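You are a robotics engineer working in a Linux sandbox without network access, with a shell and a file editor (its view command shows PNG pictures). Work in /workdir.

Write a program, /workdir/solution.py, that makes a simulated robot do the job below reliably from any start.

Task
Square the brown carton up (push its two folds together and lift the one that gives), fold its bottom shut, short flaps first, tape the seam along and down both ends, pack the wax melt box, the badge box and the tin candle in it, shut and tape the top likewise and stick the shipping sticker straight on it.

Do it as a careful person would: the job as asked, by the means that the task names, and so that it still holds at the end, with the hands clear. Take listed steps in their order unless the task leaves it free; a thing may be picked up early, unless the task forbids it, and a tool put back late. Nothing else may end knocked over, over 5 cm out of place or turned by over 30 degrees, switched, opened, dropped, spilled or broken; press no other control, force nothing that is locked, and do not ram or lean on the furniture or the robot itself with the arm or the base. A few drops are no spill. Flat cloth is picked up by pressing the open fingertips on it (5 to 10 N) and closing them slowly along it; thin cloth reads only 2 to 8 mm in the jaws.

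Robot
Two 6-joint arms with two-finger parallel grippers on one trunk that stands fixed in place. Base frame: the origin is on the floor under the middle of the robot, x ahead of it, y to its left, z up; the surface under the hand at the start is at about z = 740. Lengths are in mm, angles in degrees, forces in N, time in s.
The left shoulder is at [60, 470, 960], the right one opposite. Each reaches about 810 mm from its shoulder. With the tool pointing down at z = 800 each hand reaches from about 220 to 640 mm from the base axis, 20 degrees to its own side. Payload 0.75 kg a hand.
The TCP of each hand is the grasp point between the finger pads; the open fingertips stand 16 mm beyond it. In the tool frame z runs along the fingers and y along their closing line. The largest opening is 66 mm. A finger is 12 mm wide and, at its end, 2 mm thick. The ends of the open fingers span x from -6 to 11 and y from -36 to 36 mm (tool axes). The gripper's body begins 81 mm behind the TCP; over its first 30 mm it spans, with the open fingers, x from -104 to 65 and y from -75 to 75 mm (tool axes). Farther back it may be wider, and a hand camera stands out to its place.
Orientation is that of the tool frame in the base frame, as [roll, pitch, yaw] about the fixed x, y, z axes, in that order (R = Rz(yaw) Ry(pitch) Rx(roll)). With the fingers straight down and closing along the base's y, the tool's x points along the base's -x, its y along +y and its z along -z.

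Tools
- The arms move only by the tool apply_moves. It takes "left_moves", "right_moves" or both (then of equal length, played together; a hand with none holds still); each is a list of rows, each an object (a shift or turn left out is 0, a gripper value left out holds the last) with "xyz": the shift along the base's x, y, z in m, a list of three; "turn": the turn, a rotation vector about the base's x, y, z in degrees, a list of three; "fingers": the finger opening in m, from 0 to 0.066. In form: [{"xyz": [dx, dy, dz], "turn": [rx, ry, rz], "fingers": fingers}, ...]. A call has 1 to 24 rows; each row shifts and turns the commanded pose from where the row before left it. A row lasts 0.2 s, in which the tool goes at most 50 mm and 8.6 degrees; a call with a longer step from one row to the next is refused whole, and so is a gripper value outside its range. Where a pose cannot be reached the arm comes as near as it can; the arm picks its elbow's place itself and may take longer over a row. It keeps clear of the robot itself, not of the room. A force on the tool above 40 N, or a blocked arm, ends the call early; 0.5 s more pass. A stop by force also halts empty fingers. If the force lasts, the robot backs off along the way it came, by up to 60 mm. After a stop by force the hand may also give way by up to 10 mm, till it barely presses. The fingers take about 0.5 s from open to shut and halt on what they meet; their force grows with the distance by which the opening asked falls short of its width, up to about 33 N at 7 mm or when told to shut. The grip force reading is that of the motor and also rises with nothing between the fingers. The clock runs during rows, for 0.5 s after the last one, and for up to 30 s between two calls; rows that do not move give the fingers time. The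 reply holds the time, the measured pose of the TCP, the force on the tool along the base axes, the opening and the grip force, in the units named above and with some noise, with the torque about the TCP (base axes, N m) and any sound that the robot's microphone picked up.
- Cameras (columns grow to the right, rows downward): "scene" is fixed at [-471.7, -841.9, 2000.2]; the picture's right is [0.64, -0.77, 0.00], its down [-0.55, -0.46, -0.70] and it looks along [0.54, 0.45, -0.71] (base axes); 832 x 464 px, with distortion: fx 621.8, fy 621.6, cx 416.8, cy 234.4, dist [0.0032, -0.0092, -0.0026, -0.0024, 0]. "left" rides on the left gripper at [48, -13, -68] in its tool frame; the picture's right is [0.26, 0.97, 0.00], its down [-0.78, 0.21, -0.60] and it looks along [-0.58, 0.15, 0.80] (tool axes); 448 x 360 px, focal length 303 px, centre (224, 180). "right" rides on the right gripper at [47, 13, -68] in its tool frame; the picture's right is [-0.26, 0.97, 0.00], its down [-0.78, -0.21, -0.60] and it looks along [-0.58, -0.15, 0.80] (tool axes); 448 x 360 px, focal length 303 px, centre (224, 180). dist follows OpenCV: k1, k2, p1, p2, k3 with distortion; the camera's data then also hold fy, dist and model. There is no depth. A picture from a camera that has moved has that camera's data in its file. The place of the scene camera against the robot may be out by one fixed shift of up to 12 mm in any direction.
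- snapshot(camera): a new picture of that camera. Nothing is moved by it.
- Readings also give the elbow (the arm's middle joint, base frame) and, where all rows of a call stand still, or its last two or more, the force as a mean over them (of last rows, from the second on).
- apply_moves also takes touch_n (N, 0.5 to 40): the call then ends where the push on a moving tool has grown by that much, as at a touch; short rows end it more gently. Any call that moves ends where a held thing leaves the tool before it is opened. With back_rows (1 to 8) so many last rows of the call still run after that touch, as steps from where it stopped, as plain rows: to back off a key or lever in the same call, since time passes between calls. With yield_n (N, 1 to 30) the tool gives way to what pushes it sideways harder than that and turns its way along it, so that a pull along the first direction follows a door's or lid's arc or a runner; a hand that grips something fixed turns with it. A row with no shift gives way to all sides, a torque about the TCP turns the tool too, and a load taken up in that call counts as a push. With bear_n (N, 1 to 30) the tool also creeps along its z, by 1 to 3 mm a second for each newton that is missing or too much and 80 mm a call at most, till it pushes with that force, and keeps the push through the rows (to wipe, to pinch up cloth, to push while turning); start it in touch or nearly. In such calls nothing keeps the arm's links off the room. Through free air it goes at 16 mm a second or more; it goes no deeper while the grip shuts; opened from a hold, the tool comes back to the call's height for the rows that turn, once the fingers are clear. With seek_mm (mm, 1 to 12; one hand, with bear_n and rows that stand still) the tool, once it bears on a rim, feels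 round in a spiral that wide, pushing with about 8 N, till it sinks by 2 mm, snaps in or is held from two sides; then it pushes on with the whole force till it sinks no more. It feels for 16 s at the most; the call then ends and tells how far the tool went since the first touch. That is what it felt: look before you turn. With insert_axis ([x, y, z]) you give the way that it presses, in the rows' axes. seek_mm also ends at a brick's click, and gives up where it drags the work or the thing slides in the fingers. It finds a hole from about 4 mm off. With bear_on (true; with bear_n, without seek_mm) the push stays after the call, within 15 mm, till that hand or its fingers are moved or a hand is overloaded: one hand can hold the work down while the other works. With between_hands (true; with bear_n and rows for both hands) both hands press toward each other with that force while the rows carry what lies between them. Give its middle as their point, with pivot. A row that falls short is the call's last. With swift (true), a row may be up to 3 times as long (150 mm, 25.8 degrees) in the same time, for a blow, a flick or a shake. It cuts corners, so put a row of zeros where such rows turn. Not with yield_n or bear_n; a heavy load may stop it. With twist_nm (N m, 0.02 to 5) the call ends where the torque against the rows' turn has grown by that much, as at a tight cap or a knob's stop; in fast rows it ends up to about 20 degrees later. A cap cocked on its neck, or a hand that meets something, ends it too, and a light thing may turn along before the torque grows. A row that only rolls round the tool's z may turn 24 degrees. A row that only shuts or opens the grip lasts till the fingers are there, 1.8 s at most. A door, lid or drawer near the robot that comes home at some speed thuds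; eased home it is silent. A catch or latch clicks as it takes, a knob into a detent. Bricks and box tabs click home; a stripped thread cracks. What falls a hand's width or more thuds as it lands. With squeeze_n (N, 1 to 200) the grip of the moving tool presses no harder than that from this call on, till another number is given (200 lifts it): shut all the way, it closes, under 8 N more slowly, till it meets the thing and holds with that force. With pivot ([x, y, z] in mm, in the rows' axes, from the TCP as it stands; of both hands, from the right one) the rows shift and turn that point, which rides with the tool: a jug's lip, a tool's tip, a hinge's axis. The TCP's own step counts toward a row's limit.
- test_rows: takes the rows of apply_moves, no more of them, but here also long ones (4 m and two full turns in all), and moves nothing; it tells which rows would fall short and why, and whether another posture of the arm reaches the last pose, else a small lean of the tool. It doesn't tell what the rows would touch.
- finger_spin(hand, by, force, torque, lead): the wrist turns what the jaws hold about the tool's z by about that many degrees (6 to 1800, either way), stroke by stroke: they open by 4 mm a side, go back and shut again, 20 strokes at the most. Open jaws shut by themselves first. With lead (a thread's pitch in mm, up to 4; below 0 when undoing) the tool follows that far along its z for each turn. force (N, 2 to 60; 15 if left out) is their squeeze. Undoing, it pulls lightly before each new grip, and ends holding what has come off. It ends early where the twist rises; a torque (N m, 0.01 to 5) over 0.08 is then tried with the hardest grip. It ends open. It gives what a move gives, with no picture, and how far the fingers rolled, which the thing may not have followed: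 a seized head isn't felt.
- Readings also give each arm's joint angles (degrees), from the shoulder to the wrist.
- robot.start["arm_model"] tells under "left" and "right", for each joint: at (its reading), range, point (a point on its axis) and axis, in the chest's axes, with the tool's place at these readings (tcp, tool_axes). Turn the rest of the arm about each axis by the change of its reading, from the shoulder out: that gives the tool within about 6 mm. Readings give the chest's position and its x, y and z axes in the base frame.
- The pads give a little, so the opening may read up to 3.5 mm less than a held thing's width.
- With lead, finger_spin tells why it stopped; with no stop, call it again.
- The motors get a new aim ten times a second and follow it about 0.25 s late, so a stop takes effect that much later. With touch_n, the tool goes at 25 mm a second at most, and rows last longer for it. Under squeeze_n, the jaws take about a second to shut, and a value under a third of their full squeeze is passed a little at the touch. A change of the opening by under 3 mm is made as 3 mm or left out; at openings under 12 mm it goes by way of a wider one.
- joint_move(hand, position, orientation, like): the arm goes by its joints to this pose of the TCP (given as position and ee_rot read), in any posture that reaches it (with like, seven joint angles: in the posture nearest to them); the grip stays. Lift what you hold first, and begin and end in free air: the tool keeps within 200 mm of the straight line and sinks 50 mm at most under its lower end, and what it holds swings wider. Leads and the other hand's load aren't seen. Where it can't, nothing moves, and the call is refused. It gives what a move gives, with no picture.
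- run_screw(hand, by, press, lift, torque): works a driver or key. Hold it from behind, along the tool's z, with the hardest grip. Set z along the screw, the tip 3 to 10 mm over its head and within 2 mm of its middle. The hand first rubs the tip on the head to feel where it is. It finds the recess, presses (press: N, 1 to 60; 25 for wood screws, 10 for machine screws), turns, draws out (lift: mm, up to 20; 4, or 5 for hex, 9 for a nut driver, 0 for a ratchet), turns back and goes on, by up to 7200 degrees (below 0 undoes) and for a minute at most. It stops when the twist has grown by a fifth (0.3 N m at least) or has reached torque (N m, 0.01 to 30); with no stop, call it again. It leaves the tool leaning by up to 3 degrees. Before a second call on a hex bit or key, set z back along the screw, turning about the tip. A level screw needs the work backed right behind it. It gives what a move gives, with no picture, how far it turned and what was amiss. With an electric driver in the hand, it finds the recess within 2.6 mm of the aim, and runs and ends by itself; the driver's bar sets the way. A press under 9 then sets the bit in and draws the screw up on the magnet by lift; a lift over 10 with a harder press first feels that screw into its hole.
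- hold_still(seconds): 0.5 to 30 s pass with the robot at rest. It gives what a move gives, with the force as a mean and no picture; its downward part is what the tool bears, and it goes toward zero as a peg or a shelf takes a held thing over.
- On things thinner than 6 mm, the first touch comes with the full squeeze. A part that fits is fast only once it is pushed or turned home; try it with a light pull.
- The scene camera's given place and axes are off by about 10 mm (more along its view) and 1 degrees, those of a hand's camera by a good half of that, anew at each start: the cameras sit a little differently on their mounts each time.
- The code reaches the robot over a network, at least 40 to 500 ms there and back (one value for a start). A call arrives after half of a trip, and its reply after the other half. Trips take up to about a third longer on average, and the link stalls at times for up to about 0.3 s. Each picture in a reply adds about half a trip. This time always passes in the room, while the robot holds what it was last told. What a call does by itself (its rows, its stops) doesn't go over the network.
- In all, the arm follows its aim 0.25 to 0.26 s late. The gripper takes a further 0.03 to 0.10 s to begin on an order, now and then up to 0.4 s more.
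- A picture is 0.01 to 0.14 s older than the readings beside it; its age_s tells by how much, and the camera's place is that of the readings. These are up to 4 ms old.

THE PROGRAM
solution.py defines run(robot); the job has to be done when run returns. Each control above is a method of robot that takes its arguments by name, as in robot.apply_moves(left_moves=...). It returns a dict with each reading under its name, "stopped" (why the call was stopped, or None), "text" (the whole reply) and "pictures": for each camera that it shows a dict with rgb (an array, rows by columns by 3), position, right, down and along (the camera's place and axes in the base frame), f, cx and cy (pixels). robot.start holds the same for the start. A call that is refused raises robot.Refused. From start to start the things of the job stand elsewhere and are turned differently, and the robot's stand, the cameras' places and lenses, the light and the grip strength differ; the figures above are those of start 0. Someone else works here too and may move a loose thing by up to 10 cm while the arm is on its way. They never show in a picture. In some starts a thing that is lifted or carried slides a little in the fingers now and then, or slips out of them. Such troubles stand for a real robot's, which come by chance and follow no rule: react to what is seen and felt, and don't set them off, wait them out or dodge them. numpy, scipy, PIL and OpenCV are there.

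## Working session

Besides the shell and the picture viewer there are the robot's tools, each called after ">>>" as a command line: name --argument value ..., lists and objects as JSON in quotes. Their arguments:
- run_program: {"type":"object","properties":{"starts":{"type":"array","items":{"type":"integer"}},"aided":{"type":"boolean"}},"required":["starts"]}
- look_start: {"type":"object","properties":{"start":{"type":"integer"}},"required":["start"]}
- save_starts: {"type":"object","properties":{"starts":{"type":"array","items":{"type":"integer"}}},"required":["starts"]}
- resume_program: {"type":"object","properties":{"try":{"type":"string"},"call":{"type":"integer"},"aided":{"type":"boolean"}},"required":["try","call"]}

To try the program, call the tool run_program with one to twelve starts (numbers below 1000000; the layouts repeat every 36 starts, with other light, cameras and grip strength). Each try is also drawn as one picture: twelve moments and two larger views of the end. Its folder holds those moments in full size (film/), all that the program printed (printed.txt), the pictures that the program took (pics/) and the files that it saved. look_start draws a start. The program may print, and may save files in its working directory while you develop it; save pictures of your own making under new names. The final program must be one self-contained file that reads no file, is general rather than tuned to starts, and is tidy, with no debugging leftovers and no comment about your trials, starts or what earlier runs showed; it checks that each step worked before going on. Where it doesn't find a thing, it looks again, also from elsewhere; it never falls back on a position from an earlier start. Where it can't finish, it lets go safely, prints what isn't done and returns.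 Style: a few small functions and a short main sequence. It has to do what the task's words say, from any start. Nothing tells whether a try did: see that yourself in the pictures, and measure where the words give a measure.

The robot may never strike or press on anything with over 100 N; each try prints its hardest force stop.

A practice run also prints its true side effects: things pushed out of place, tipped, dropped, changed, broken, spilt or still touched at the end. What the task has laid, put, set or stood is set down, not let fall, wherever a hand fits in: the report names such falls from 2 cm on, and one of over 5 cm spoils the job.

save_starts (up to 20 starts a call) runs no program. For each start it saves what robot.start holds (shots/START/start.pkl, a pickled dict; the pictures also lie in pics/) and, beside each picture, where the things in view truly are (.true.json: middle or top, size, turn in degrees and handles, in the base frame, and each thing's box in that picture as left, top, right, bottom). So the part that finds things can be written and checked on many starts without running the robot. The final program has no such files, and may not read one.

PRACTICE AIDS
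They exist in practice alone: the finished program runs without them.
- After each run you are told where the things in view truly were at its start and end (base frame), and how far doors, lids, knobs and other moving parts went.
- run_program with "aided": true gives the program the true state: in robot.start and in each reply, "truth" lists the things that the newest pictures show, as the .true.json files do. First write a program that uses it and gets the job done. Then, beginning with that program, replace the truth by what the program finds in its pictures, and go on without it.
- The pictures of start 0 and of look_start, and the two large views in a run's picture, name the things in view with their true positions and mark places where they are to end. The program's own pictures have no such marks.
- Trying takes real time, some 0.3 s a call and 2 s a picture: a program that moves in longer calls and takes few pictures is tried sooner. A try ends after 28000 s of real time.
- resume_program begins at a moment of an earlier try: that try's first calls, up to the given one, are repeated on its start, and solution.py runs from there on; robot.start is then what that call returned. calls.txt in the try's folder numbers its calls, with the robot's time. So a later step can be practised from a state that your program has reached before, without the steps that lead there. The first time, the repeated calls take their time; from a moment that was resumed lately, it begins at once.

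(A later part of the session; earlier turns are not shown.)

```bash
cd /workdir; cat src/p5_job.py src/p7_carton.py
```

```text
# ---------------------------------------------------------------- looking

def look(rig, arm, eye, target, rolls=range(0, 360, 20)):
    """Aims the arm's camera from eye at target, with the nearest of the rolls; gives its picture, if it can."""
    level = frame(target - eye, np.cross(target - eye, UP))
    cameras = [Pose(eye, level @ rotation(roll * UP) @ rotation(-6 * X)) for roll in rolls]
    poses = [camera.carry(arm.mount.inverse()) for camera in cameras]
    options = [q for pose in poses for q in arm.postures(pose) if arm.follow([pose], q)[0] > 8]
    if not options:
        return []
    rig.jump(arm, min(options, key=lambda q: abs(q - arm.q).max()))
    return [rig.view(arm)]


def look_over_table(rig, x=340):
    views = []
    for arm, y in zip(rig.arms[:1] * 2 + rig.arms[1:] * 2, (30, 280, -220, -520)):
        views += look(rig, arm, vec(x, y, 1130), vec(420, y, TABLE))
    return views + [rig.view()]


def find_leaflet(rig):
    views = [rig.view()]
    for aside, aim in ((420, -150), (250, -150), (300, 50), (300, -350)):
        for arm in rig.arms:
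            views += look(rig, arm, vec(300, aside * arm.side - 100, 1150), vec(700, aim, 850), [0])
        with suppress(Trouble):
            spots = calibrate(rig, views)
            if len(spots) > 10:
                return views, np.median(spots, axis=0)
    raise Trouble("there is no print in view to calibrate the cameras on")


def survey(rig):
    """Calibrates the arms and cameras on the leaflet's print; gives pictures of the whole table."""
    views, leaflet = find_leaflet(rig)
    for arm in rig.arms:
        for back, aside, height, roll in ((380, 60, 1100, 0), (400, 130, 1200, 90), (330, 200, 1060, 180),
                                          (380, 100, 1030, 270), (300, 260, 1130, 45), (420, 220, 1090, -70)):
            eye = vec(max(leaflet[0] - back, 280), np.clip(leaflet[1], -200, 0) + aside * arm.side, height)
            views += look(rig, arm, eye, leaflet, [roll - 20, roll, roll + 20])
        views += look(rig, arm, arm.home + 100 * UP, vec(400, -100, TABLE))
    table = look_over_table(rig)
    calibrate(rig, views + table)
    for arm in (None, *rig.arms):
        own = [view for view in views + table if view.arm is arm]
        rig.table_tones[arm] = table_tone(own)
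        if arm:
            arm.finger_mask = np.float32(cv2.blur(np.min([layer(view, "dark") for view in own], axis=0), (7, 7)) > .15)
    table += [view for view in views if view.arm and view.camera.R[2, 2] < -.6]
    rig.table_front, rig.table_left = table_edges(table)
    return table


class Job:
    """The robot and what it knows of the things on the table."""

    def __init__(self, robot):
        self.rig = Rig(robot)
        self.goods = (Thing("wax melt box", ("yellow",), (100, 52, 32)),
                      Thing("badge box", ("pink", "rose"), (75, 50, 28)),
                      Thing("tin candle", ("teal",), (54, 54, 36), 45, {0: [drum(15 * UP, 27, 6)]}))
        self.gun = Thing("tape gun", ("red",), (306, 125, 58), 360, GUN_FACES, sure=.52, also=("pink",))
        sticker = block(vec(-26, 0, 37.5), (114, 76, .2))
        self.feeder = Thing("sticker", WHITE, (118, 120, 75), 180, {0: [sticker]},
                            [sticker, block(ZERO, (118, 120, 75))], sure=.55)
        self.packed, self.carton, self.guesses, self.views, self.gun_place = [], None, [], [], None

    def obstacles(self, but=None):
        """What a hand must keep clear of when it takes a thing."""
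        things = [thing for thing in (self.feeder, *self.goods) if thing is not but and thing not in self.packed]
        solids = [solid for thing in things for solid in placed(thing.pose, thing.solids)]
        return cKDTree(cloud(solids + self.carton.parts()))

    def room(self, slabs):
        """How far the slabs keep from the label feeder and the tape gun."""
        solids = [solid for thing in (self.feeder, self.gun) for solid in placed(thing.pose, thing.solids)]
        return gap(cKDTree(cloud(solids)), slabs)

    def clear_place(self, places, sweep):
        """The first of the places where there is room for what sweep(place) takes up."""
        return choose(places, lambda place: self.room(sweep(place)), 14)

    def look_at(self, thing):
        """Looks from above and, since glare may hide its colour there, from aside."""
        rig, place = self.rig, thing.pose.p
        arm = rig.left if place[1] > -100 else rig.right
        x, y, _ = place + (arm.home - place) * min(1, 130 / norm((arm.home - place)[:2]))
        eyes = vec(min(x, 430), y, 1110), vec(370, place[1] + np.copysign(250, y - place[1]), 1110)
        return any(thing.locate(look(rig, arm, eye, place) + [rig.view()]) for eye in eyes)

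    def find(self, thing, sweeps=3):
        """Looks for a thing where it was last seen, then all over the table, and once more if it has moved."""
        before = thing.pose
        tries = (thing.locate(look_over_table(self.rig, x)) for x in (340, 270, 400)[:sweeps])
        if not (before and self.look_at(thing) or any(tries)):
            raise Trouble(f"the {thing.name} is nowhere to be seen")
        if not before or norm(thing.pose.p - before.p) > 40:
            self.look_at(thing)

    def expect(self, *outcomes):
        """Tells what the carton will be like if the coming moves work."""
        self.guesses = [*outcomes, self.carton]

    def see_carton(self):
        """The carton as it is now; it is looked at again if the hands have been at it."""
        rig = self.rig
        for eye_x in (340, 260, 420) if self.guesses else ():
            target = self.guesses[0].pose.p
            self.views = [view for arm in rig.arms for view in look(rig, arm, vec(eye_x, arm.home[1] + 40 * arm.side, 1130), target)]
            self.views.append(rig.view())
            carton, quality = fit_carton(self.views, self.guesses)
            if quality < .6:
                x, y, _ = spot(self.views, ("card",), carton.pose.p[2] - TABLE, 150)
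                shifted = [guess.put((x, y, guess.angle + turn)) for guess in self.guesses for turn in (0, -40, 40, 90)]
                carton, quality = fit_carton(self.views, shifted)
            if quality >= .6:
                self.carton, self.guesses = carton, []
                break
        if self.guesses:
            raise Trouble("the carton is not in a state that is recognised")
        return self.carton

    def check_carton(self, views):
        self.expect()
        carton, quality = place_carton(views, self.carton)
        if quality < .35 or not carton.is_at(self.carton[:3], 14, 7):
            raise Trouble("the carton has been moved")

    def approach(self, paths, outcome):
        """Takes the hands to the start of their paths and makes sure that the carton has stayed meanwhile."""
        self.expect()
        self.rig.enter(paths)
        self.check_carton([self.rig.view(arm) for arm in (None, *paths)])
        self.expect(outcome)

    def repeat(self, step, *args, tries=4):
        """Runs a step, which looks first and tells if all is as it should be already, until it does tell so."""
        trouble = "repeated tries did not work"
        for _ in range(tries + 1):
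            try:
                if step(self, *args):
                    return
            except (Trouble, ValueError, cv2.error, self.rig.robot.Refused) as error:
                trouble = error
                self.rig.back_off(*self.rig.arms)
        raise Trouble(trouble)


def find_everything(job):
    views = survey(job.rig)
    for thing in (*job.goods, job.gun, job.feeder):
        if not thing.locate(views):
            job.find(thing)
    job.gun_place = job.gun.pose
    for x in (270, 400, None):
        job.carton, quality = find_flat_carton(views)
        if quality > .6:
            return True
        views = x and look_over_table(job.rig, x)
    raise Trouble("the carton is nowhere to be seen")


# ---------------------------------------------------------------- erecting the carton

SETTING_TIME = 15
OVERBEND = 132
DEEPEST = {"inverted": 150, "upright": 143}
SQUARING_PLACES = [(375 - 5 * k, -280 - 11 * k, -90) for k in range(8)]
STANDING_PLACES = [(345 - 10 * k, -120 - 5 * k, -62) for k in range(4)]
PACKING_PLACES = [(315 - x, -60 - y, -62) for y in (0, 10, 20, 30) for x in (0, 12)]
SEALING_PLACES = [(370 - k, -110 - 12 * k, -1) for k in range(6)]


def push_back(job, place):
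    """For a carton that has come up but sprung away: the right fingertips push it back by its upper fold."""
    rig, arm, carton, u = job.rig, job.rig.right, job.carton, job.carton.u
    distance = place[1] + 75 * (1 - cosd(carton.skew)) - carton.y
    if distance < 30:
        return True
    fold = Pose(carton.at(108 + 75 * cosd(carton.skew), 0, 150 * sind(carton.skew) - 15), frame(leaning(u, 15), -carton.w), OPEN)
    path = [fold.moved(along * u + up * UP) for along, up in ((25, 70), (25, 0), (-distance, 0), (25 - distance, 70))]
    job.approach({arm: path}, carton.put((*carton.at(-distance, 0, 0)[:2], carton.angle)))
    rig.go(arm, *path[1:], step=15)
    rig.leave(arm)


def slide_flat(job):
    """Draws the flat carton, under two pressing fingertips, to where both hands reach its folds."""
    rig, arm, carton = job.rig, job.rig.right, job.see_carton()

    def sheared(place):
        return Carton(place[0], place[1] + 128, place[2], 135).parts()

    place = job.clear_place(SQUARING_PLACES, sheared)
    if carton.skew > 45:
        return push_back(job, place)
    if carton.is_at(place, 14, 7.5):
        return True
    aside = [carton.put((max(carton.x, 410), place[1], carton.angle))] if abs(wrap(carton.angle - place[2])) > 40 else []

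    def path_at(along, across):
        way = [Pose(c.at(along, across, 6), frame(-UP, -c.w), OPEN) for c in [carton, *aside, carton.put(place)]]
        return [way[0].moved(above), *way, way[-1].moved(above)]

    above = (80 + 150 * sind(carton.skew)) * UP
    path = arm.easiest([path_at(30, -20), path_at(80, -40), path_at(125, -40)])
    job.approach({arm: path}, carton.put(place))
    rig.go(arm, path[1].moved(10 * UP), step=20, free=carton.skew < 8)
    rig.touch_table([arm])
    level = (arm.pose.p[2] - path[1].p[2]) * UP
    rig.go(arm, *[pose.moved(level).pushing(-9 * UP) for pose in path[1:-1]], step=20, turn=5)
    rig.go(arm, path[-2].moved(level), path[-1])
    rig.leave(arm)


def seat_on_folds(job, carton):
    """Sets the shut fingertips against both folds, each at the height of its crease, and pushes them together."""
    rig, (left, right), u = job.rig, job.rig.arms, carton.u
    corner = carton.at(-105 - 75 * cosd(carton.skew), 0, 0)
    folds = {left: corner - u, right: corner + 361 * u}
    rise = {left: 1.9 * UP, right: 6.5 * UP + 150 * (slope(u, carton.skew) - slope(u, 2)) * (carton.skew > 4)}

    def path_at(arm, lean):
        beside = Pose(folds[arm] - 13 * arm.side * u, frame(leaning(-arm.side * u, lean), arm.side * carton.w), 0)
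        return [beside.moved(80 * UP).opened(OPEN), beside.moved(10 * UP)]

    paths = {arm: arm.easiest([path_at(arm, lean) for lean in (28, 32, 36)]) for arm in rig.arms}
    job.approach(paths, carton.squared())
    job.guesses += [carton.squared(60), carton.squared(25)]
    rig.move({arm: [path[0].opened(0)] * 2 + path[1:] for arm, path in paths.items()}, free=True)
    heights = rig.touch_table(rig.arms)
    seats = {arm: Pose(folds[arm] + (heights[arm] - TABLE) * UP + rise[arm], arm.goal.R) for arm in rig.arms}
    trim = {arm: ZERO for arm in rig.arms}
    for _ in range(4):
        rig.move({arm: [seat.moved(-16 * arm.side * u + 8 * UP), seat.moved(-8 * arm.side * u + trim[arm]),
                        seat.moved(trim[arm]).pushing(3 * arm.side * u)] for arm, seat in seats.items()}, step=5)
        errors = {arm: seat.p[2] - arm.pose.p[2] for arm, seat in seats.items()}
        if max(map(abs, errors.values())) < .8:
            break
        trim = {arm: trim[arm] + .7 * errors[arm] * UP for arm in rig.arms}
    seats = {arm: seat._replace(p=vec(*arm.pose.p[:2], arm.goal.p[2])) for arm, seat in seats.items()}
    rig.move({arm: [seat.pushing(np.interp(carton.skew, (8, 35), (19, 8)) * arm.side * u)] for arm, seat in seats.items()})
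    return seats[left], seats[right]


def seat_on_roof(job, carton):
    """A carton that is nearly square needs no backing: the right fingertips press on its roof."""
    rig, arm = job.rig, job.rig.right
    seat = Pose(carton.at(70 + 75 * cosd(carton.skew), 0, 150 * sind(carton.skew) + 2 * BOARD), frame(-UP, -carton.w), 0)
    above = seat.moved(80 * UP)
    job.approach({arm: [above.opened(OPEN), seat]}, carton.squared())
    rig.go(arm, *[above] * 4, seat.moved(15 * UP), free=True)
    rig.go(arm, seat.pushing(-5 * UP), step=5)
    return None, seat._replace(p=arm.pose.p)


def square_up(job):
    """Lifts the fold that gives while pushing both together, and on past square, since the creases spring back.

    The left hand backs the carton as long as there is room for it; then the right one presses it to the table.
    """
    job.repeat(slide_flat)
    rig, (left, right), carton = job.rig, job.rig.arms, job.carton
    if carton.skew > 82:
        return True
    stop, seat = (seat_on_folds if carton.skew < 65 else seat_on_roof)(job, carton)
    u, first = carton.u, carton.skew if carton.skew > 4 else 2
    pivot, length = seat.moved(-150 * slope(u, first)), 150
    for angle in [a for a in (6, 10, 16, *range(24, 113, 8), 122, OVERBEND) if a > first]:
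        if angle == 96:
            rig.go(right, right.goal.moved(-2 * UP))
            if stop:
                back = ((0, 0), (8, 10), (20, 60), (90, 180))
                rig.go(left, *[left.goal.pushing(ZERO).moved(-along * u + up * UP) for along, up in back])
        push = (np.interp(angle, (2, 35, 95, 130), (0, 2.5, 2.5, 5)) * slope(u, angle + 90)
                - np.interp(angle, (8, 35, 65, 85, 96, 104, 112, 130), (20, 12, 10, 16, 13, 8, 6, 4)) * slope(u, angle))
        paths = {right: [pivot.moved(length * slope(u, angle)).pushing(push)]}
        if stop and angle < 90:
            ducked = stop.towards(stop._replace(R=frame(leaning(-u, 41), carton.w)), np.interp(angle, (30, 70), (0, 1)))
            paths[left] = [ducked.pushing(-(push @ u) * u - np.interp(angle, (10, 24), (0, 3)) * UP)]
        rig.move(paths, step=6)
        length -= .6 * right.lag @ slope(u, angle)
        if abs(length - 150) > 12:
            raise Trouble("the fold did not give")
    rig.wait(SETTING_TIME)
    back = [pivot.moved((length + off) * slope(u, angle)) for angle, off in ((125, 2), (114, 5), (104, 10), (97, 20))]
    rig.go(right, *back, back[-1].moved(50 * UP), step=8)
    rig.leave(left, right)


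def stand_on_end(job):
    """Pinches the bottom flap of the lying carton's roof and swings the carton up, to stand on its top flaps."""
    rig, arm, carton = job.rig, job.rig.left, job.see_carton()
    if carton.stance == "inverted":
        return True

    def hanging(place):
        parts = Carton(*place, stance="inverted").parts()
        return parts + [part + 45 * heading(place[2] + 90) for part in parts]

    place = job.clear_place(STANDING_PLACES + [(315, y, -62) for y in (-150, -165, -180)], hanging)
    depth = 75 * sind(carton.skew) + BOARD / 2
    fingers = frame(vec(sind(50), 0, -cosd(50)), -X)

    def swing(part, lift):
        x, y, angle = carton[:3] + part * (vec(*place) - carton[:3])
        tilt = 90 * part
        body = on_table(x, y, angle, 126 * sind(tilt) + (depth + BOARD / 2) * cosd(tilt) + lift)
        pinch = vec(75 * cosd(carton.skew) - 28, depth + 6 * min(1, 5 * part), 102)
        return body.carry(Pose(ZERO, rotation((90 - tilt) * X))).carry(Pose(pinch, rotation(-max(7, 25 - tilt) * X) @ fingers))

    way = [swing(part, 20 * min(1, 3 * part)) for part in np.linspace(0, 1, 10)] + [swing(1, -1)]
    before = way[0].moved(-55 * way[0].R[:, 2]).opened(60)
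    job.approach({arm: [before.moved(70 * UP), before, *way]}, Carton(*place, stance="inverted"))
    rig.go(arm, before, free=True)
    rig.go(arm, way[0].opened(40), step=15)
    rig.take_hold(arm, BOARD)
    rig.go(arm, *way[1:-1], step=20, turn=6)
    rig.go(arm, way[-1], step=5)
    rig.grip(arm, 28)
    rig.go(arm, way[-1].moved(60 * UP), step=20)
    rig.leave(arm)


# ---------------------------------------------------------------- the flaps

def on_flap(carton, out, angle, radius, distance):
    """A point that far from the hinge and off the outer face of the upper flap on one side, bent in by the angle."""
    long = abs(out @ carton.w) > .5
    hinge = carton.pose.p + (HALF_WIDTH * out + LONG_HINGE * UP if long else HALF_LENGTH * out + SHORT_HINGE * UP)
    return hinge + radius * slope(out, angle + 90) + distance * slope(out, angle)


def drag(job, places):
    """Takes the carton by a long flap and draws it to the first of the places that is clear."""
    rig, carton = job.rig, job.see_carton()
    place = job.clear_place(places, lambda place: carton.put(place).parts())
    if carton.is_at(place, 12, 4):
        return True
    stops = [carton.put(carton[:3] + part * (vec(*place) - carton[:3])) for part in np.linspace(0, 1, 5)]
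    for k in (1, 2, 3):
        shifts = [(*stops[k].at(0, -aside, 0)[:2], stops[k].angle) for aside in (0, 10, 20, 30)]
        stops[k] = carton.put(job.clear_place(shifts, lambda place: carton.put(place).parts()))

    def way_with(arm, flap, tilt, side):
        fold = carton.left if flap > 0 else carton.right
        way = [Pose(on_flap(c, flap * c.w, fold, 52, 0) + 1.5 * tilt * c.u,
                    frame(-slope(flap * c.w, fold + 90) * cosd(tilt) - c.u * sind(tilt), side * c.u)) for c in stops]
        return arm, [way[0].moved(-60 * way[0].R[:, 2]).opened(30 if fold > 30 else 50), *way,
                     way[-1].moved(-50 * way[-1].R[:, 2])]

    ways = (way_with(arm, flap, tilt, side) for arm in rig.arms[::-1] for flap in (-1, 1)
            for tilt in (0, 20, 35) for side in (-1, 1))
    arm, path = choose(ways, lambda way: way[0].best_posture(way[1])[0] + 8 * (way[0] is rig.right), 12)
    job.approach({arm: path}, carton.put(place))
    rig.go(arm, path[1], step=20, free=True)
    rig.take_hold(arm, BOARD)
    rig.go(arm, *[pose.moved(3 * UP) for pose in path[1:-1]], path[-2], step=15, turn=5)
    rig.grip(arm, 40)
    rig.go(arm, path[-1], step=20)
    rig.leave(arm)


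def bend(job, sides, first, last, stance, rolls, outcome):
    """Bends two opposite flaps at once, each with shut fingertips, and holds them till the creases have set.

    stance(angle) gives the fingertips' distance from the hinge and the hand's lean.
    """
    rig, carton, way = job.rig, job.carton, np.sign(last - first)
    angles = np.linspace(first, last, int(abs(last - first) / 11) + 2)
    back = np.linspace(last, first + .3 * (last - first), 6)

    def path_with(out, roll, lower):
        def tip(angle, distance):
            radius, lean = stance(angle)
            axes = frame(leaning(out, lean + lower), -out) @ rotation(roll * UP)
            return Pose(on_flap(carton, out, angle, radius, way * distance), axes, 0)

        above = tip(first, 26).moved(70 * slope(out, min(first, 0) + 90)).opened(OPEN)
        return [above, tip(first, 26), *[tip(angle, 5) for angle in angles],
                *[tip(angle, 8) for angle in back], tip(back[-1], 8).moved(80 * UP)]

    paths = {arm: arm.easiest(path_with(out, roll, lower) for lower in (0, 5, 10) for roll in rolls)
             for arm, out in sides.items()}
    job.approach(paths, outcome)
    rig.move({arm: [path[0].opened(0)] * 3 + path[1:2] for arm, path in paths.items()}, step=25, free=True)
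    if max(norm(arm.lag) for arm in sides) > 9:
        raise Trouble("a hand has landed on the carton")
    extra = {arm: 0 for arm in sides}
    for k in [*range(len(angles)), len(angles) - 1]:
        inward = {arm: -way * slope(out, angles[k]) for arm, out in sides.items()}
        push = min(7, abs(angles[k] - first) / 2)
        rig.move({arm: [paths[arm][2 + k].pushing((push + extra[arm]) * inward[arm])] for arm in sides}, step=8)
        lags = {arm: arm.lag @ inward[arm] for arm in sides}
        extra = {arm: np.clip(extra[arm] + .3 * lags[arm], -4, 7) for arm in sides}
        if max(lags.values()) > 14:
            raise Trouble("a flap is jammed")
    rig.wait(SETTING_TIME)
    rig.move({arm: path[2 + len(angles):] for arm, path in paths.items()}, step=10)
    rig.leave(*sides)


def fold_short_flaps(job):
    """They go well past level, to spring back to about level; the hands are rolled to fit between the long flaps."""
    carton = job.see_carton()
    bend(job, {job.rig.left: -carton.u, job.rig.right: carton.u}, 0, DEEPEST[carton.stance],
         lambda angle: (np.interp(angle, (40, 80), (55, 42)), np.interp(angle, (70, 140), (35, 6))), (50, -50),
         carton._replace(near=88, far=88))
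    return True


def fold_long_flaps(job):
    carton = job.see_carton()
    bend(job, {arm: arm.side * carton.w for arm in job.rig.arms}, min(carton.left, carton.right), 88,
         lambda angle: (58, max(35, 14 - angle)), (0, 25, -25), carton._replace(left=52, right=52))


def shut_flaps(job, places):
    """Folds the short flaps at one of the places, then the long ones where they can be taped."""
    carton = job.see_carton()
    if min(carton.left, carton.right) > 44:
        return True
    if max(carton.left, carton.right) < 30:
        job.repeat(drag, places)
        job.repeat(fold_short_flaps)
    job.repeat(drag, SEALING_PLACES)
    fold_long_flaps(job)
```

```bash
cd /workdir; cat tools/sq.py; for s in 15 7 4 1; do echo "--- $s"; W=170 tools/st 093_start$s erect '@|##' | cut -c1-170; done
```

```text
def _tr(rig,tag):
    rig.robot.snapshot(camera='scene'); log('   @',tag,true_carton(rig.robot.truth))
_m3=Rig.move; _w3=Rig.wait
def _move3(s,paths,*a,**k):
    sq=_caller()=='square_up'
    if sq and len(paths)==1 and s.right in paths and len(paths[s.right])==5:
        for p in paths[s.right]: _m3(s,{s.right:[p]},*a,**k); _tr(s,'back')
        return
    _m3(s,paths,*a,**k)
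    if sq and s.right.pose.p[2]>840 and (s.left not in paths or s.right not in paths): _tr(s,'step')
Rig.move=_move3
def _wait3(s,t):
    for d in (2,5,t-7): _w3(s,d); _tr(s,'hold '+F1(s.right.pose.p)+' F '+I(s.right.force))
Rig.wait=_wait3
--- 15
## [119] see_carton lying 396.2 -260.9 -81.5 0.8 flaps 0 0 0 0 q 0.99 | true 394.1 -256.9 746.2 az -81.4 uz -0.00 vz 0.00 th 2 ft=0 fb=0 rt=0 rb=0 bt=0 bb=0 lt=0 lb=0
## [139] see_carton lying 382.9 -271.0 -82.2 0.9 flaps 0 0 0 0 q 1.00 | true 381.0 -267.0 746.3 az -82.0 uz -0.00 vz -0.00 th 2 ft=0 fb=0 rt=0 bt=0 bb=0 lt=0 lb=0
## [157] see_carton lying 380.1 -273.8 -82.2 1.3 flaps 0 0 0 0 q 1.01 | true 377.4 -269.5 746.3 az -82.1 uz -0.00 vz -0.00 th 2 ft=0 fb=0 rt=0 bt=0 bb=0 lt=0 lb=0
## [177] see_carton lying 377.3 -276.8 -81.9 1.2 flaps 0 0 0 0 q 0.99 | true 375.0 -272.6 746.3 az -81.7 uz -0.00 vz -0.00 th 2 ft=0 fb=0 rt=0 bt=0 bb=0 lt=0 lb=0
## TROUBLE repeated tries did not work
## [200] see_carton lying 378.0 -277.0 -82.0 0.8 flaps 0 0 0 0 q 0.96 | true 375.4 -272.6 746.3 az -82.0 uz -0.00 vz -0.00 th 2 ft=0 fb=0 rt=0 bt=0 bb=0 lt=0 lb=0
## [219] see_carton lying 377.4 -277.6 -82.1 0.7 flaps 0 0 0 0 q 0.98 | true 375.3 -272.7 746.3 az -81.9 uz -0.00 vz -0.00 th 2 ft=0 fb=0 rt=0 bt=0 bb=0 lt=0 lb=0
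## [237] see_carton lying 377.8 -276.8 -82.0 0.8 flaps 0 0 0 0 q 1.02 | true 375.5 -272.6 746.3 az -82.0 uz -0.00 vz -0.00 th 2 ft=0 fb=0 rt=0 bt=0 bb=0 lt=0 lb=0
## [256] see_carton lying 378.9 -279.6 -86.9 1.0 flaps 0 0 0 0 q 0.98 | true 376.3 -275.2 746.3 az -86.9 uz -0.00 vz -0.00 th 2 ft=0 fb=0 rt=0 bt=0 bb=0 lt=0 lb=0
@ step 370.1 -210.1 818.6 az -88.4 uz -0.00 vz -0.00 th 89 ft=0 fb=0 rt=0 bt=0 bb=0 lt=0 lb=0
@ step 370.2 -209.8 818.6 az -88.4 uz -0.00 vz -0.00 th 89 ft=0 fb=0 rt=0 bt=0 bb=0 lt=0 lb=0
@ step 370.0 -199.0 818.0 az -88.4 uz -0.00 vz 0.00 th 97 ft=0 fb=0 rt=0 rb=0 bt=0 bb=0 lt=0 lb=0
@ step 369.7 -188.3 815.8 az -88.4 uz 0.00 vz 0.00 th 105 ft=0 fb=0 rt=0 rb=0 bt=0 bb=0 lt=0 lb=0
@ step 369.3 -177.8 812.2 az -88.3 uz 0.00 vz 0.00 th 114 ft=0 fb=0 rt=0 rb=0 bt=0 bb=0 lt=0 lb=0
@ step 369.0 -165.3 805.0 az -88.4 uz 0.00 vz 0.00 th 125 ft=0 fb=0 rt=0 rb=0 bt=0 bb=0 lt=0 lb=0
@ step 368.8 -155.2 796.5 az -88.4 uz 0.00 vz 0.00 th 135 ft=0 fb=0 rt=0 rb=0 bt=0 bb=0 lt=0 lb=0
@ hold 369.7 -210.6 850.4 F -2 -1 3 368.8 -155.2 796.5 az -88.4 uz 0.00 vz 0.00 th 135 ft=0 fb=0 rt=0 rb=0 bt=0 bb=0 lt=0 lb=0
@ hold 370.7 -210.4 850.2 F 0 0 5 368.8 -155.2 796.5 az -88.4 uz 0.00 vz 0.00 th 135 ft=0 fb=0 rt=0 rb=0 bt=0 bb=0 lt=0 lb=0
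@ hold 371.2 -210.5 850.0 F -1 0 5 368.7 -155.2 796.5 az -88.4 uz 0.00 vz 0.00 th 135 ft=0 fb=0 rt=0 rb=0 bt=0 bb=0 lt=0 lb=0
@ back 369.2 -162.2 804.6 az -88.1 uz -0.00 vz 0.00 th 126 ft=0 fb=0 rt=0 rb=0 bt=0 bb=0 lt=0 lb=0
@ back 369.7 -174.8 812.5 az -88.0 uz -0.00 vz -0.00 th 113 ft=0 fb=0 rt=0 rb=0 bt=0 bb=0 lt=0 lb=0
@ back 370.5 -200.2 818.3 az -88.1 uz 0.00 vz 0.00 th 93 ft=0 fb=0 rt=0 rb=0 bt=0 bb=0 lt=0 lb=0
@ back 370.5 -200.5 818.3 az -88.1 uz 0.00 vz 0.00 th 93 ft=0 fb=0 rt=0 rb=0 bt=0 bb=0 lt=0 lb=0
@ back 370.5 -200.5 818.3 az -88.1 uz 0.00 vz 0.00 th 93 ft=0 fb=0 rt=0 rb=0 bt=0 bb=0 lt=0 lb=0
## [331] see_carton lying 371.5 -202.0 -87.9 89.8 flaps 0 0 0 0 q 0.77 | true 370.5 -200.5 818.3 az -88.1 uz 0.00 vz -0.00 th 93 ft=0 fb=0 rt=0 rb=0 bt=0 bb=0 lt=0 lb=0
--- 7
## [131] see_carton lying 365.6 -272.5 -81.4 2.7 flaps 0 0 0 0 q 0.97 | true 366.0 -274.6 746.5 az -81.5 uz 0.00 vz 0.00 th 2 ft=0 fb=0 bt=0 bb=0 lt=0 lb=0
## [148] see_carton lying 367.4 -272.9 -81.7 2.8 flaps 0 0 0 0 q 0.95 | true 367.4 -275.6 746.5 az -81.8 uz 0.00 vz 0.00 th 2 ft=0 fb=0 bt=0 bb=0 lt=0 lb=0
## [164] see_carton lying 368.7 -275.5 -81.7 2.4 flaps 0 0 0 0 q 0.96 | true 368.3 -276.5 746.5 az -81.7 uz 0.00 vz 0.00 th 2 ft=0 fb=0 bt=0 bb=0 lt=0 lb=0
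## [180] see_carton lying 369.7 -275.8 -81.8 2.6 flaps 0 0 0 0 q 0.97 | true 369.9 -277.9 746.5 az -81.7 uz 0.00 vz -0.00 th 2 ft=0 fb=0 bt=0 bb=0 lt=0 lb=0
## TROUBLE repeated tries did not work
## [200] see_carton lying 370.8 -277.5 -81.9 2.5 flaps 0 0 0 0 q 0.96 | true 371.2 -278.9 746.5 az -82.0 uz 0.00 vz 0.00 th 2 ft=0 fb=0 bt=0 bb=0 lt=0 lb=0
## [216] see_carton lying 371.7 -278.7 -81.9 2.3 flaps 0 0 0 0 q 0.97 | true 371.6 -279.1 746.5 az -82.0 uz 0.00 vz -0.00 th 2 ft=0 fb=0 bt=0 bb=0 lt=0 lb=0
## [232] see_carton lying 372.8 -276.6 -81.9 2.7 flaps 0 0 0 0 q 0.96 | true 372.8 -278.6 746.5 az -82.1 uz 0.00 vz 0.00 th 2 ft=0 fb=0 bt=0 bb=0 lt=0 lb=0
## [249] see_carton lying 372.2 -277.8 -82.0 2.5 flaps 0 0 0 0 q 0.97 | true 372.6 -279.1 746.5 az -82.0 uz 0.00 vz -0.00 th 2 ft=0 fb=0 bt=0 bb=0 lt=0 lb=0
## [266] see_carton lying 373.9 -276.7 -82.1 2.6 flaps 0 0 0 0 q 0.97 | true 373.8 -278.1 746.5 az -82.3 uz 0.00 vz -0.00 th 2 ft=0 fb=0 bt=0 bb=0 lt=0 lb=0
## TROUBLE repeated tries did not work
## [286] see_carton lying 375.3 -283.3 -89.9 2.5 flaps 0 0 0 0 q 0.97 | true 375.5 -285.0 746.5 az -90.1 uz 0.00 vz 0.00 th 2 ft=0 fb=0 bt=0 bb=0 lt=0 lb=0
@ step 378.1 -212.8 819.1 az -90.4 uz -0.01 vz 0.00 th 90 fb=0 rt=0 rb=0 bt=0 bb=0 lt=0 lb=0
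@ step 378.1 -212.6 818.6 az -90.5 uz -0.00 vz -0.00 th 90 fb=0 rt=0 rb=0 bt=0 bb=0 lt=0 lb=0
@ step 378.2 -201.8 818.0 az -90.4 uz -0.00 vz -0.00 th 98 fb=0 rt=0 rb=0 bt=0 bb=0 lt=0 lb=0
@ step 378.2 -190.7 815.5 az -90.4 uz 0.00 vz -0.00 th 107 fb=0 rt=0 rb=0 bt=0 bb=0 lt=0 lb=0
@ step 378.2 -181.2 811.8 az -90.4 uz 0.00 vz 0.00 th 115 fb=0 rt=0 rb=0 bt=0 bb=0 lt=0 lb=0
@ step 375.6 -171.5 804.3 az -89.9 uz 0.00 vz 0.00 th 126 fb=0 rt=0 rb=0 bt=0 bb=0 lt=0 lb=0
@ step 375.6 -163.0 796.5 az -89.9 uz 0.00 vz 0.00 th 135 fb=0 rt=0 rb=0 bt=0 bb=0 lt=0 lb=0
@ hold 377.8 -215.4 853.4 F -4 -4 10 376.0 -162.4 796.5 az -90.0 uz 0.00 vz -0.00 th 135 fb=0 rt=0 rb=0 bt=0 bb=0 lt=0 lb=0
@ hold 378.4 -215.2 853.3 F -3 -3 8 376.4 -162.0 796.5 az -89.9 uz 0.00 vz -0.00 th 135 fb=0 rt=0 rb=0 bt=0 bb=0 lt=0 lb=0
@ hold 378.8 -214.7 853.3 F -3 -2 8 376.8 -161.5 796.5 az -89.9 uz 0.00 vz 0.00 th 135 fb=0 rt=0 rb=0 bt=0 bb=0 lt=0 lb=0
@ back 375.6 -168.7 803.3 az -89.7 uz 0.00 vz 0.00 th 127 fb=0 rt=0 rb=0 bt=0 bb=0 lt=0 lb=0
@ back 375.6 -180.6 811.2 az -89.8 uz 0.00 vz -0.00 th 116 fb=0 rt=0 rb=0 bt=0 bb=0 lt=0 lb=0
@ back 375.7 -202.1 818.0 az -89.8 uz -0.00 vz 0.00 th 98 fb=0 rt=0 rb=0 bt=0 bb=0 lt=0 lb=0
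@ back 375.7 -209.2 818.6 az -89.8 uz -0.00 vz 0.00 th 93 fb=0 rt=0 rb=0 bt=0 bb=0 lt=0 lb=0
@ back 375.7 -209.3 818.6 az -89.8 uz -0.00 vz 0.00 th 93 fb=0 rt=0 rb=0 bt=0 bb=0 lt=0 lb=0
## [364] see_carton lying 376.9 -207.6 -89.9 93.1 flaps 0 0 0 0 q 0.92 | true 375.7 -209.4 818.6 az -89.8 uz -0.00 vz -0.00 th 93 ft=0 fb=0 rt=0 rb=0 bt=0 bb=0 lb=0
--- 4
## [157] see_carton lying 368.9 -271.8 -87.3 1.0 flaps 0 0 0 0 q 0.98 | true 367.6 -265.0 746.3 az -87.6 uz -0.00 vz 0.00 th 2 fb=0 rt=0 rb=0 bt=0 bb=0
@ step 370.1 -193.3 818.8 az -88.4 uz -0.00 vz -0.00 th 88 fb=0 rt=0 rb=0 bt=0 bb=0 lt=0 lb=0
@ step 370.1 -192.8 818.6 az -88.4 uz -0.00 vz -0.00 th 88 fb=0 rt=0 rb=0 bt=0 bb=0 lt=0 lb=0
@ step 369.8 -182.8 818.3 az -88.3 uz -0.00 vz -0.00 th 96 fb=0 rt=0 rb=0 bt=0 bb=0 lt=0 lb=0
@ step 369.3 -171.6 816.5 az -88.4 uz 0.00 vz 0.00 th 104 fb=0 rt=0 rb=0 bt=0 bb=0 lt=0 lb=0
@ step 369.1 -160.3 812.5 az -88.4 uz -0.00 vz -0.00 th 114 fb=0 rt=0 rb=0 bt=0 bb=0 lt=0 lb=0
@ step 368.7 -148.6 806.0 az -88.4 uz 0.00 vz -0.00 th 124 ft=0 fb=0 rt=0 rb=0 bt=0 bb=0 lt=0 lb=0
@ step 368.3 -138.1 797.0 az -88.4 uz -0.00 vz -0.00 th 134 ft=0 fb=0 rt=0 rb=0 bt=0 bb=0 lt=0 lb=0
@ hold 362.4 -196.4 849.4 F -2 -1 3 368.3 -138.0 797.0 az -88.4 uz -0.00 vz -0.00 th 135 ft=0 fb=0 rt=0 rb=0 bt=0 bb=0 lt=0 lb=0
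@ hold 363.2 -196.3 849.4 F -1 0 2 368.3 -137.9 797.0 az -88.4 uz -0.00 vz -0.00 th 135 ft=0 fb=0 rt=0 rb=0 bt=0 bb=0 lt=0 lb=0
@ hold 363.7 -196.1 849.2 F 0 0 2 368.3 -137.8 797.0 az -88.4 uz -0.00 vz -0.00 th 135 ft=0 fb=0 rt=0 rb=0 bt=0 bb=0 lt=0 lb=0
@ back 368.1 -142.6 806.0 az -88.4 uz 0.00 vz 0.00 th 124 ft=0 fb=0 rt=0 rb=0 bt=0 bb=0 lt=0 lb=0
@ back 368.6 -157.0 813.5 az -88.4 uz -0.00 vz 0.00 th 111 fb=0 rt=0 rb=0 bt=0 bb=0 lt=0 lb=0
@ back 369.2 -180.5 818.8 az -88.5 uz -0.00 vz 0.00 th 93 fb=0 rt=0 rb=0 bt=0 bb=0 lt=0 lb=0
@ back 369.2 -180.5 818.8 az -88.4 uz -0.00 vz 0.00 th 93 fb=0 rt=0 rb=0 bt=0 bb=0 lt=0 lb=0
@ back 369.2 -180.5 818.8 az -88.4 uz -0.00 vz 0.00 th 93 fb=0 rt=0 rb=0 bt=0 bb=0 lt=0 lb=0
## [232] see_carton lying 368.5 -186.7 -88.1 91.5 flaps 0 0 0 0 q 0.83 | true 369.2 -180.5 818.8 az -88.4 uz -0.00 vz 0.00 th 93 fb=0 rt=0 rb=0 bt=0 bb=0 lt=0 lb=0
--- 1
## [140] see_carton lying 385.7 -268.0 -88.7 0.5 flaps 0 0 0 0 q 0.94 | true 381.6 -264.0 746.5 az -89.1 uz 0.00 vz 0.00 th 2 ft=0 fb=0 bt=0 bb=0 lt=0 lb=0
## [161] see_carton lying 381.0 -272.6 -88.6 0.8 flaps 0 0 0 0 q 0.96 | true 377.3 -268.0 746.5 az -88.9 uz 0.00 vz 0.00 th 2 ft=0 fb=0 bt=0 bb=0 lt=0 lb=0
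@ step 378.1 -198.1 819.8 az -91.1 uz -0.01 vz -0.00 th 89 ft=0 fb=0 rt=0 rb=0 bt=0 bb=0 lt=0 lb=0
@ step 378.0 -198.0 818.6 az -91.1 uz -0.00 vz -0.00 th 88 ft=0 fb=0 rt=0 rb=0 bt=0 bb=0 lt=0 lb=0
@ step 378.2 -188.0 818.2 az -91.2 uz -0.00 vz -0.00 th 96 ft=0 fb=0 rt=0 rb=0 bt=0 bb=0 lt=0 lb=0
@ step 378.3 -177.0 816.1 az -91.2 uz -0.00 vz 0.00 th 105 ft=0 fb=0 rt=0 rb=0 bt=0 bb=0 lt=0 lb=0
@ step 378.7 -165.4 812.0 az -91.3 uz 0.00 vz 0.00 th 114 ft=0 fb=0 rt=0 rb=0 bt=0 bb=0 lt=0 lb=0
@ step 378.8 -154.2 805.8 az -91.2 uz 0.00 vz 0.00 th 124 ft=0 fb=0 rt=0 rb=0 bt=0 bb=0 lt=0 lb=0
@ step 378.3 -147.9 796.5 az -90.9 uz 0.00 vz 0.00 th 135 ft=0 fb=0 rt=0 rb=0 bt=0 bb=0 lt=0 lb=0
@ hold 379.9 -205.6 849.2 F 0 -1 4 378.3 -147.9 796.5 az -90.9 uz 0.00 vz 0.00 th 135 ft=0 fb=0 rt=0 rb=0 bt=0 bb=0 lt=0 lb=0
@ hold 380.7 -205.3 849.0 F -2 -1 4 378.4 -147.8 796.5 az -90.8 uz 0.00 vz 0.00 th 135 ft=0 fb=0 rt=0 rb=0 bt=0 bb=0 lt=0 lb=0
@ hold 381.3 -205.0 849.1 F -1 -1 4 378.4 -147.6 796.5 az -90.8 uz 0.00 vz 0.00 th 135 ft=0 fb=0 rt=0 rb=0 bt=0 bb=0 lt=0 lb=0
@ back 378.2 -153.8 804.0 az -90.7 uz 0.00 vz 0.00 th 126 ft=0 fb=0 rt=0 rb=0 bt=0 bb=0 lt=0 lb=0
@ back 378.0 -167.6 812.5 az -90.6 uz -0.00 vz -0.00 th 114 ft=0 fb=0 rt=0 rb=0 bt=0 bb=0 lt=0 lb=0
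@ back 377.7 -190.6 818.3 az -90.7 uz 0.00 vz 0.00 th 96 ft=0 fb=0 rt=0 rb=0 bt=0 bb=0 lt=0 lb=0
@ back 377.7 -194.1 818.3 az -90.7 uz 0.00 vz 0.00 th 93 ft=0 fb=0 rt=0 rb=0 bt=0 bb=0 lt=0 lb=0
@ back 377.7 -194.1 818.3 az -90.7 uz 0.00 vz 0.00 th 93 ft=0 fb=0 rt=0 rb=0 bt=0 bb=0 lt=0 lb=0
## [234] see_carton lying 380.0 -199.3 -90.5 92.7 flaps 0 0 0 0 q 0.89 | true 377.7 -194.0 818.3 az -90.7 uz 0.00 vz 0.00 th 93 fb=0 rt=0 rb=0 bt=0 bb=0 lt=0 lb=0
```

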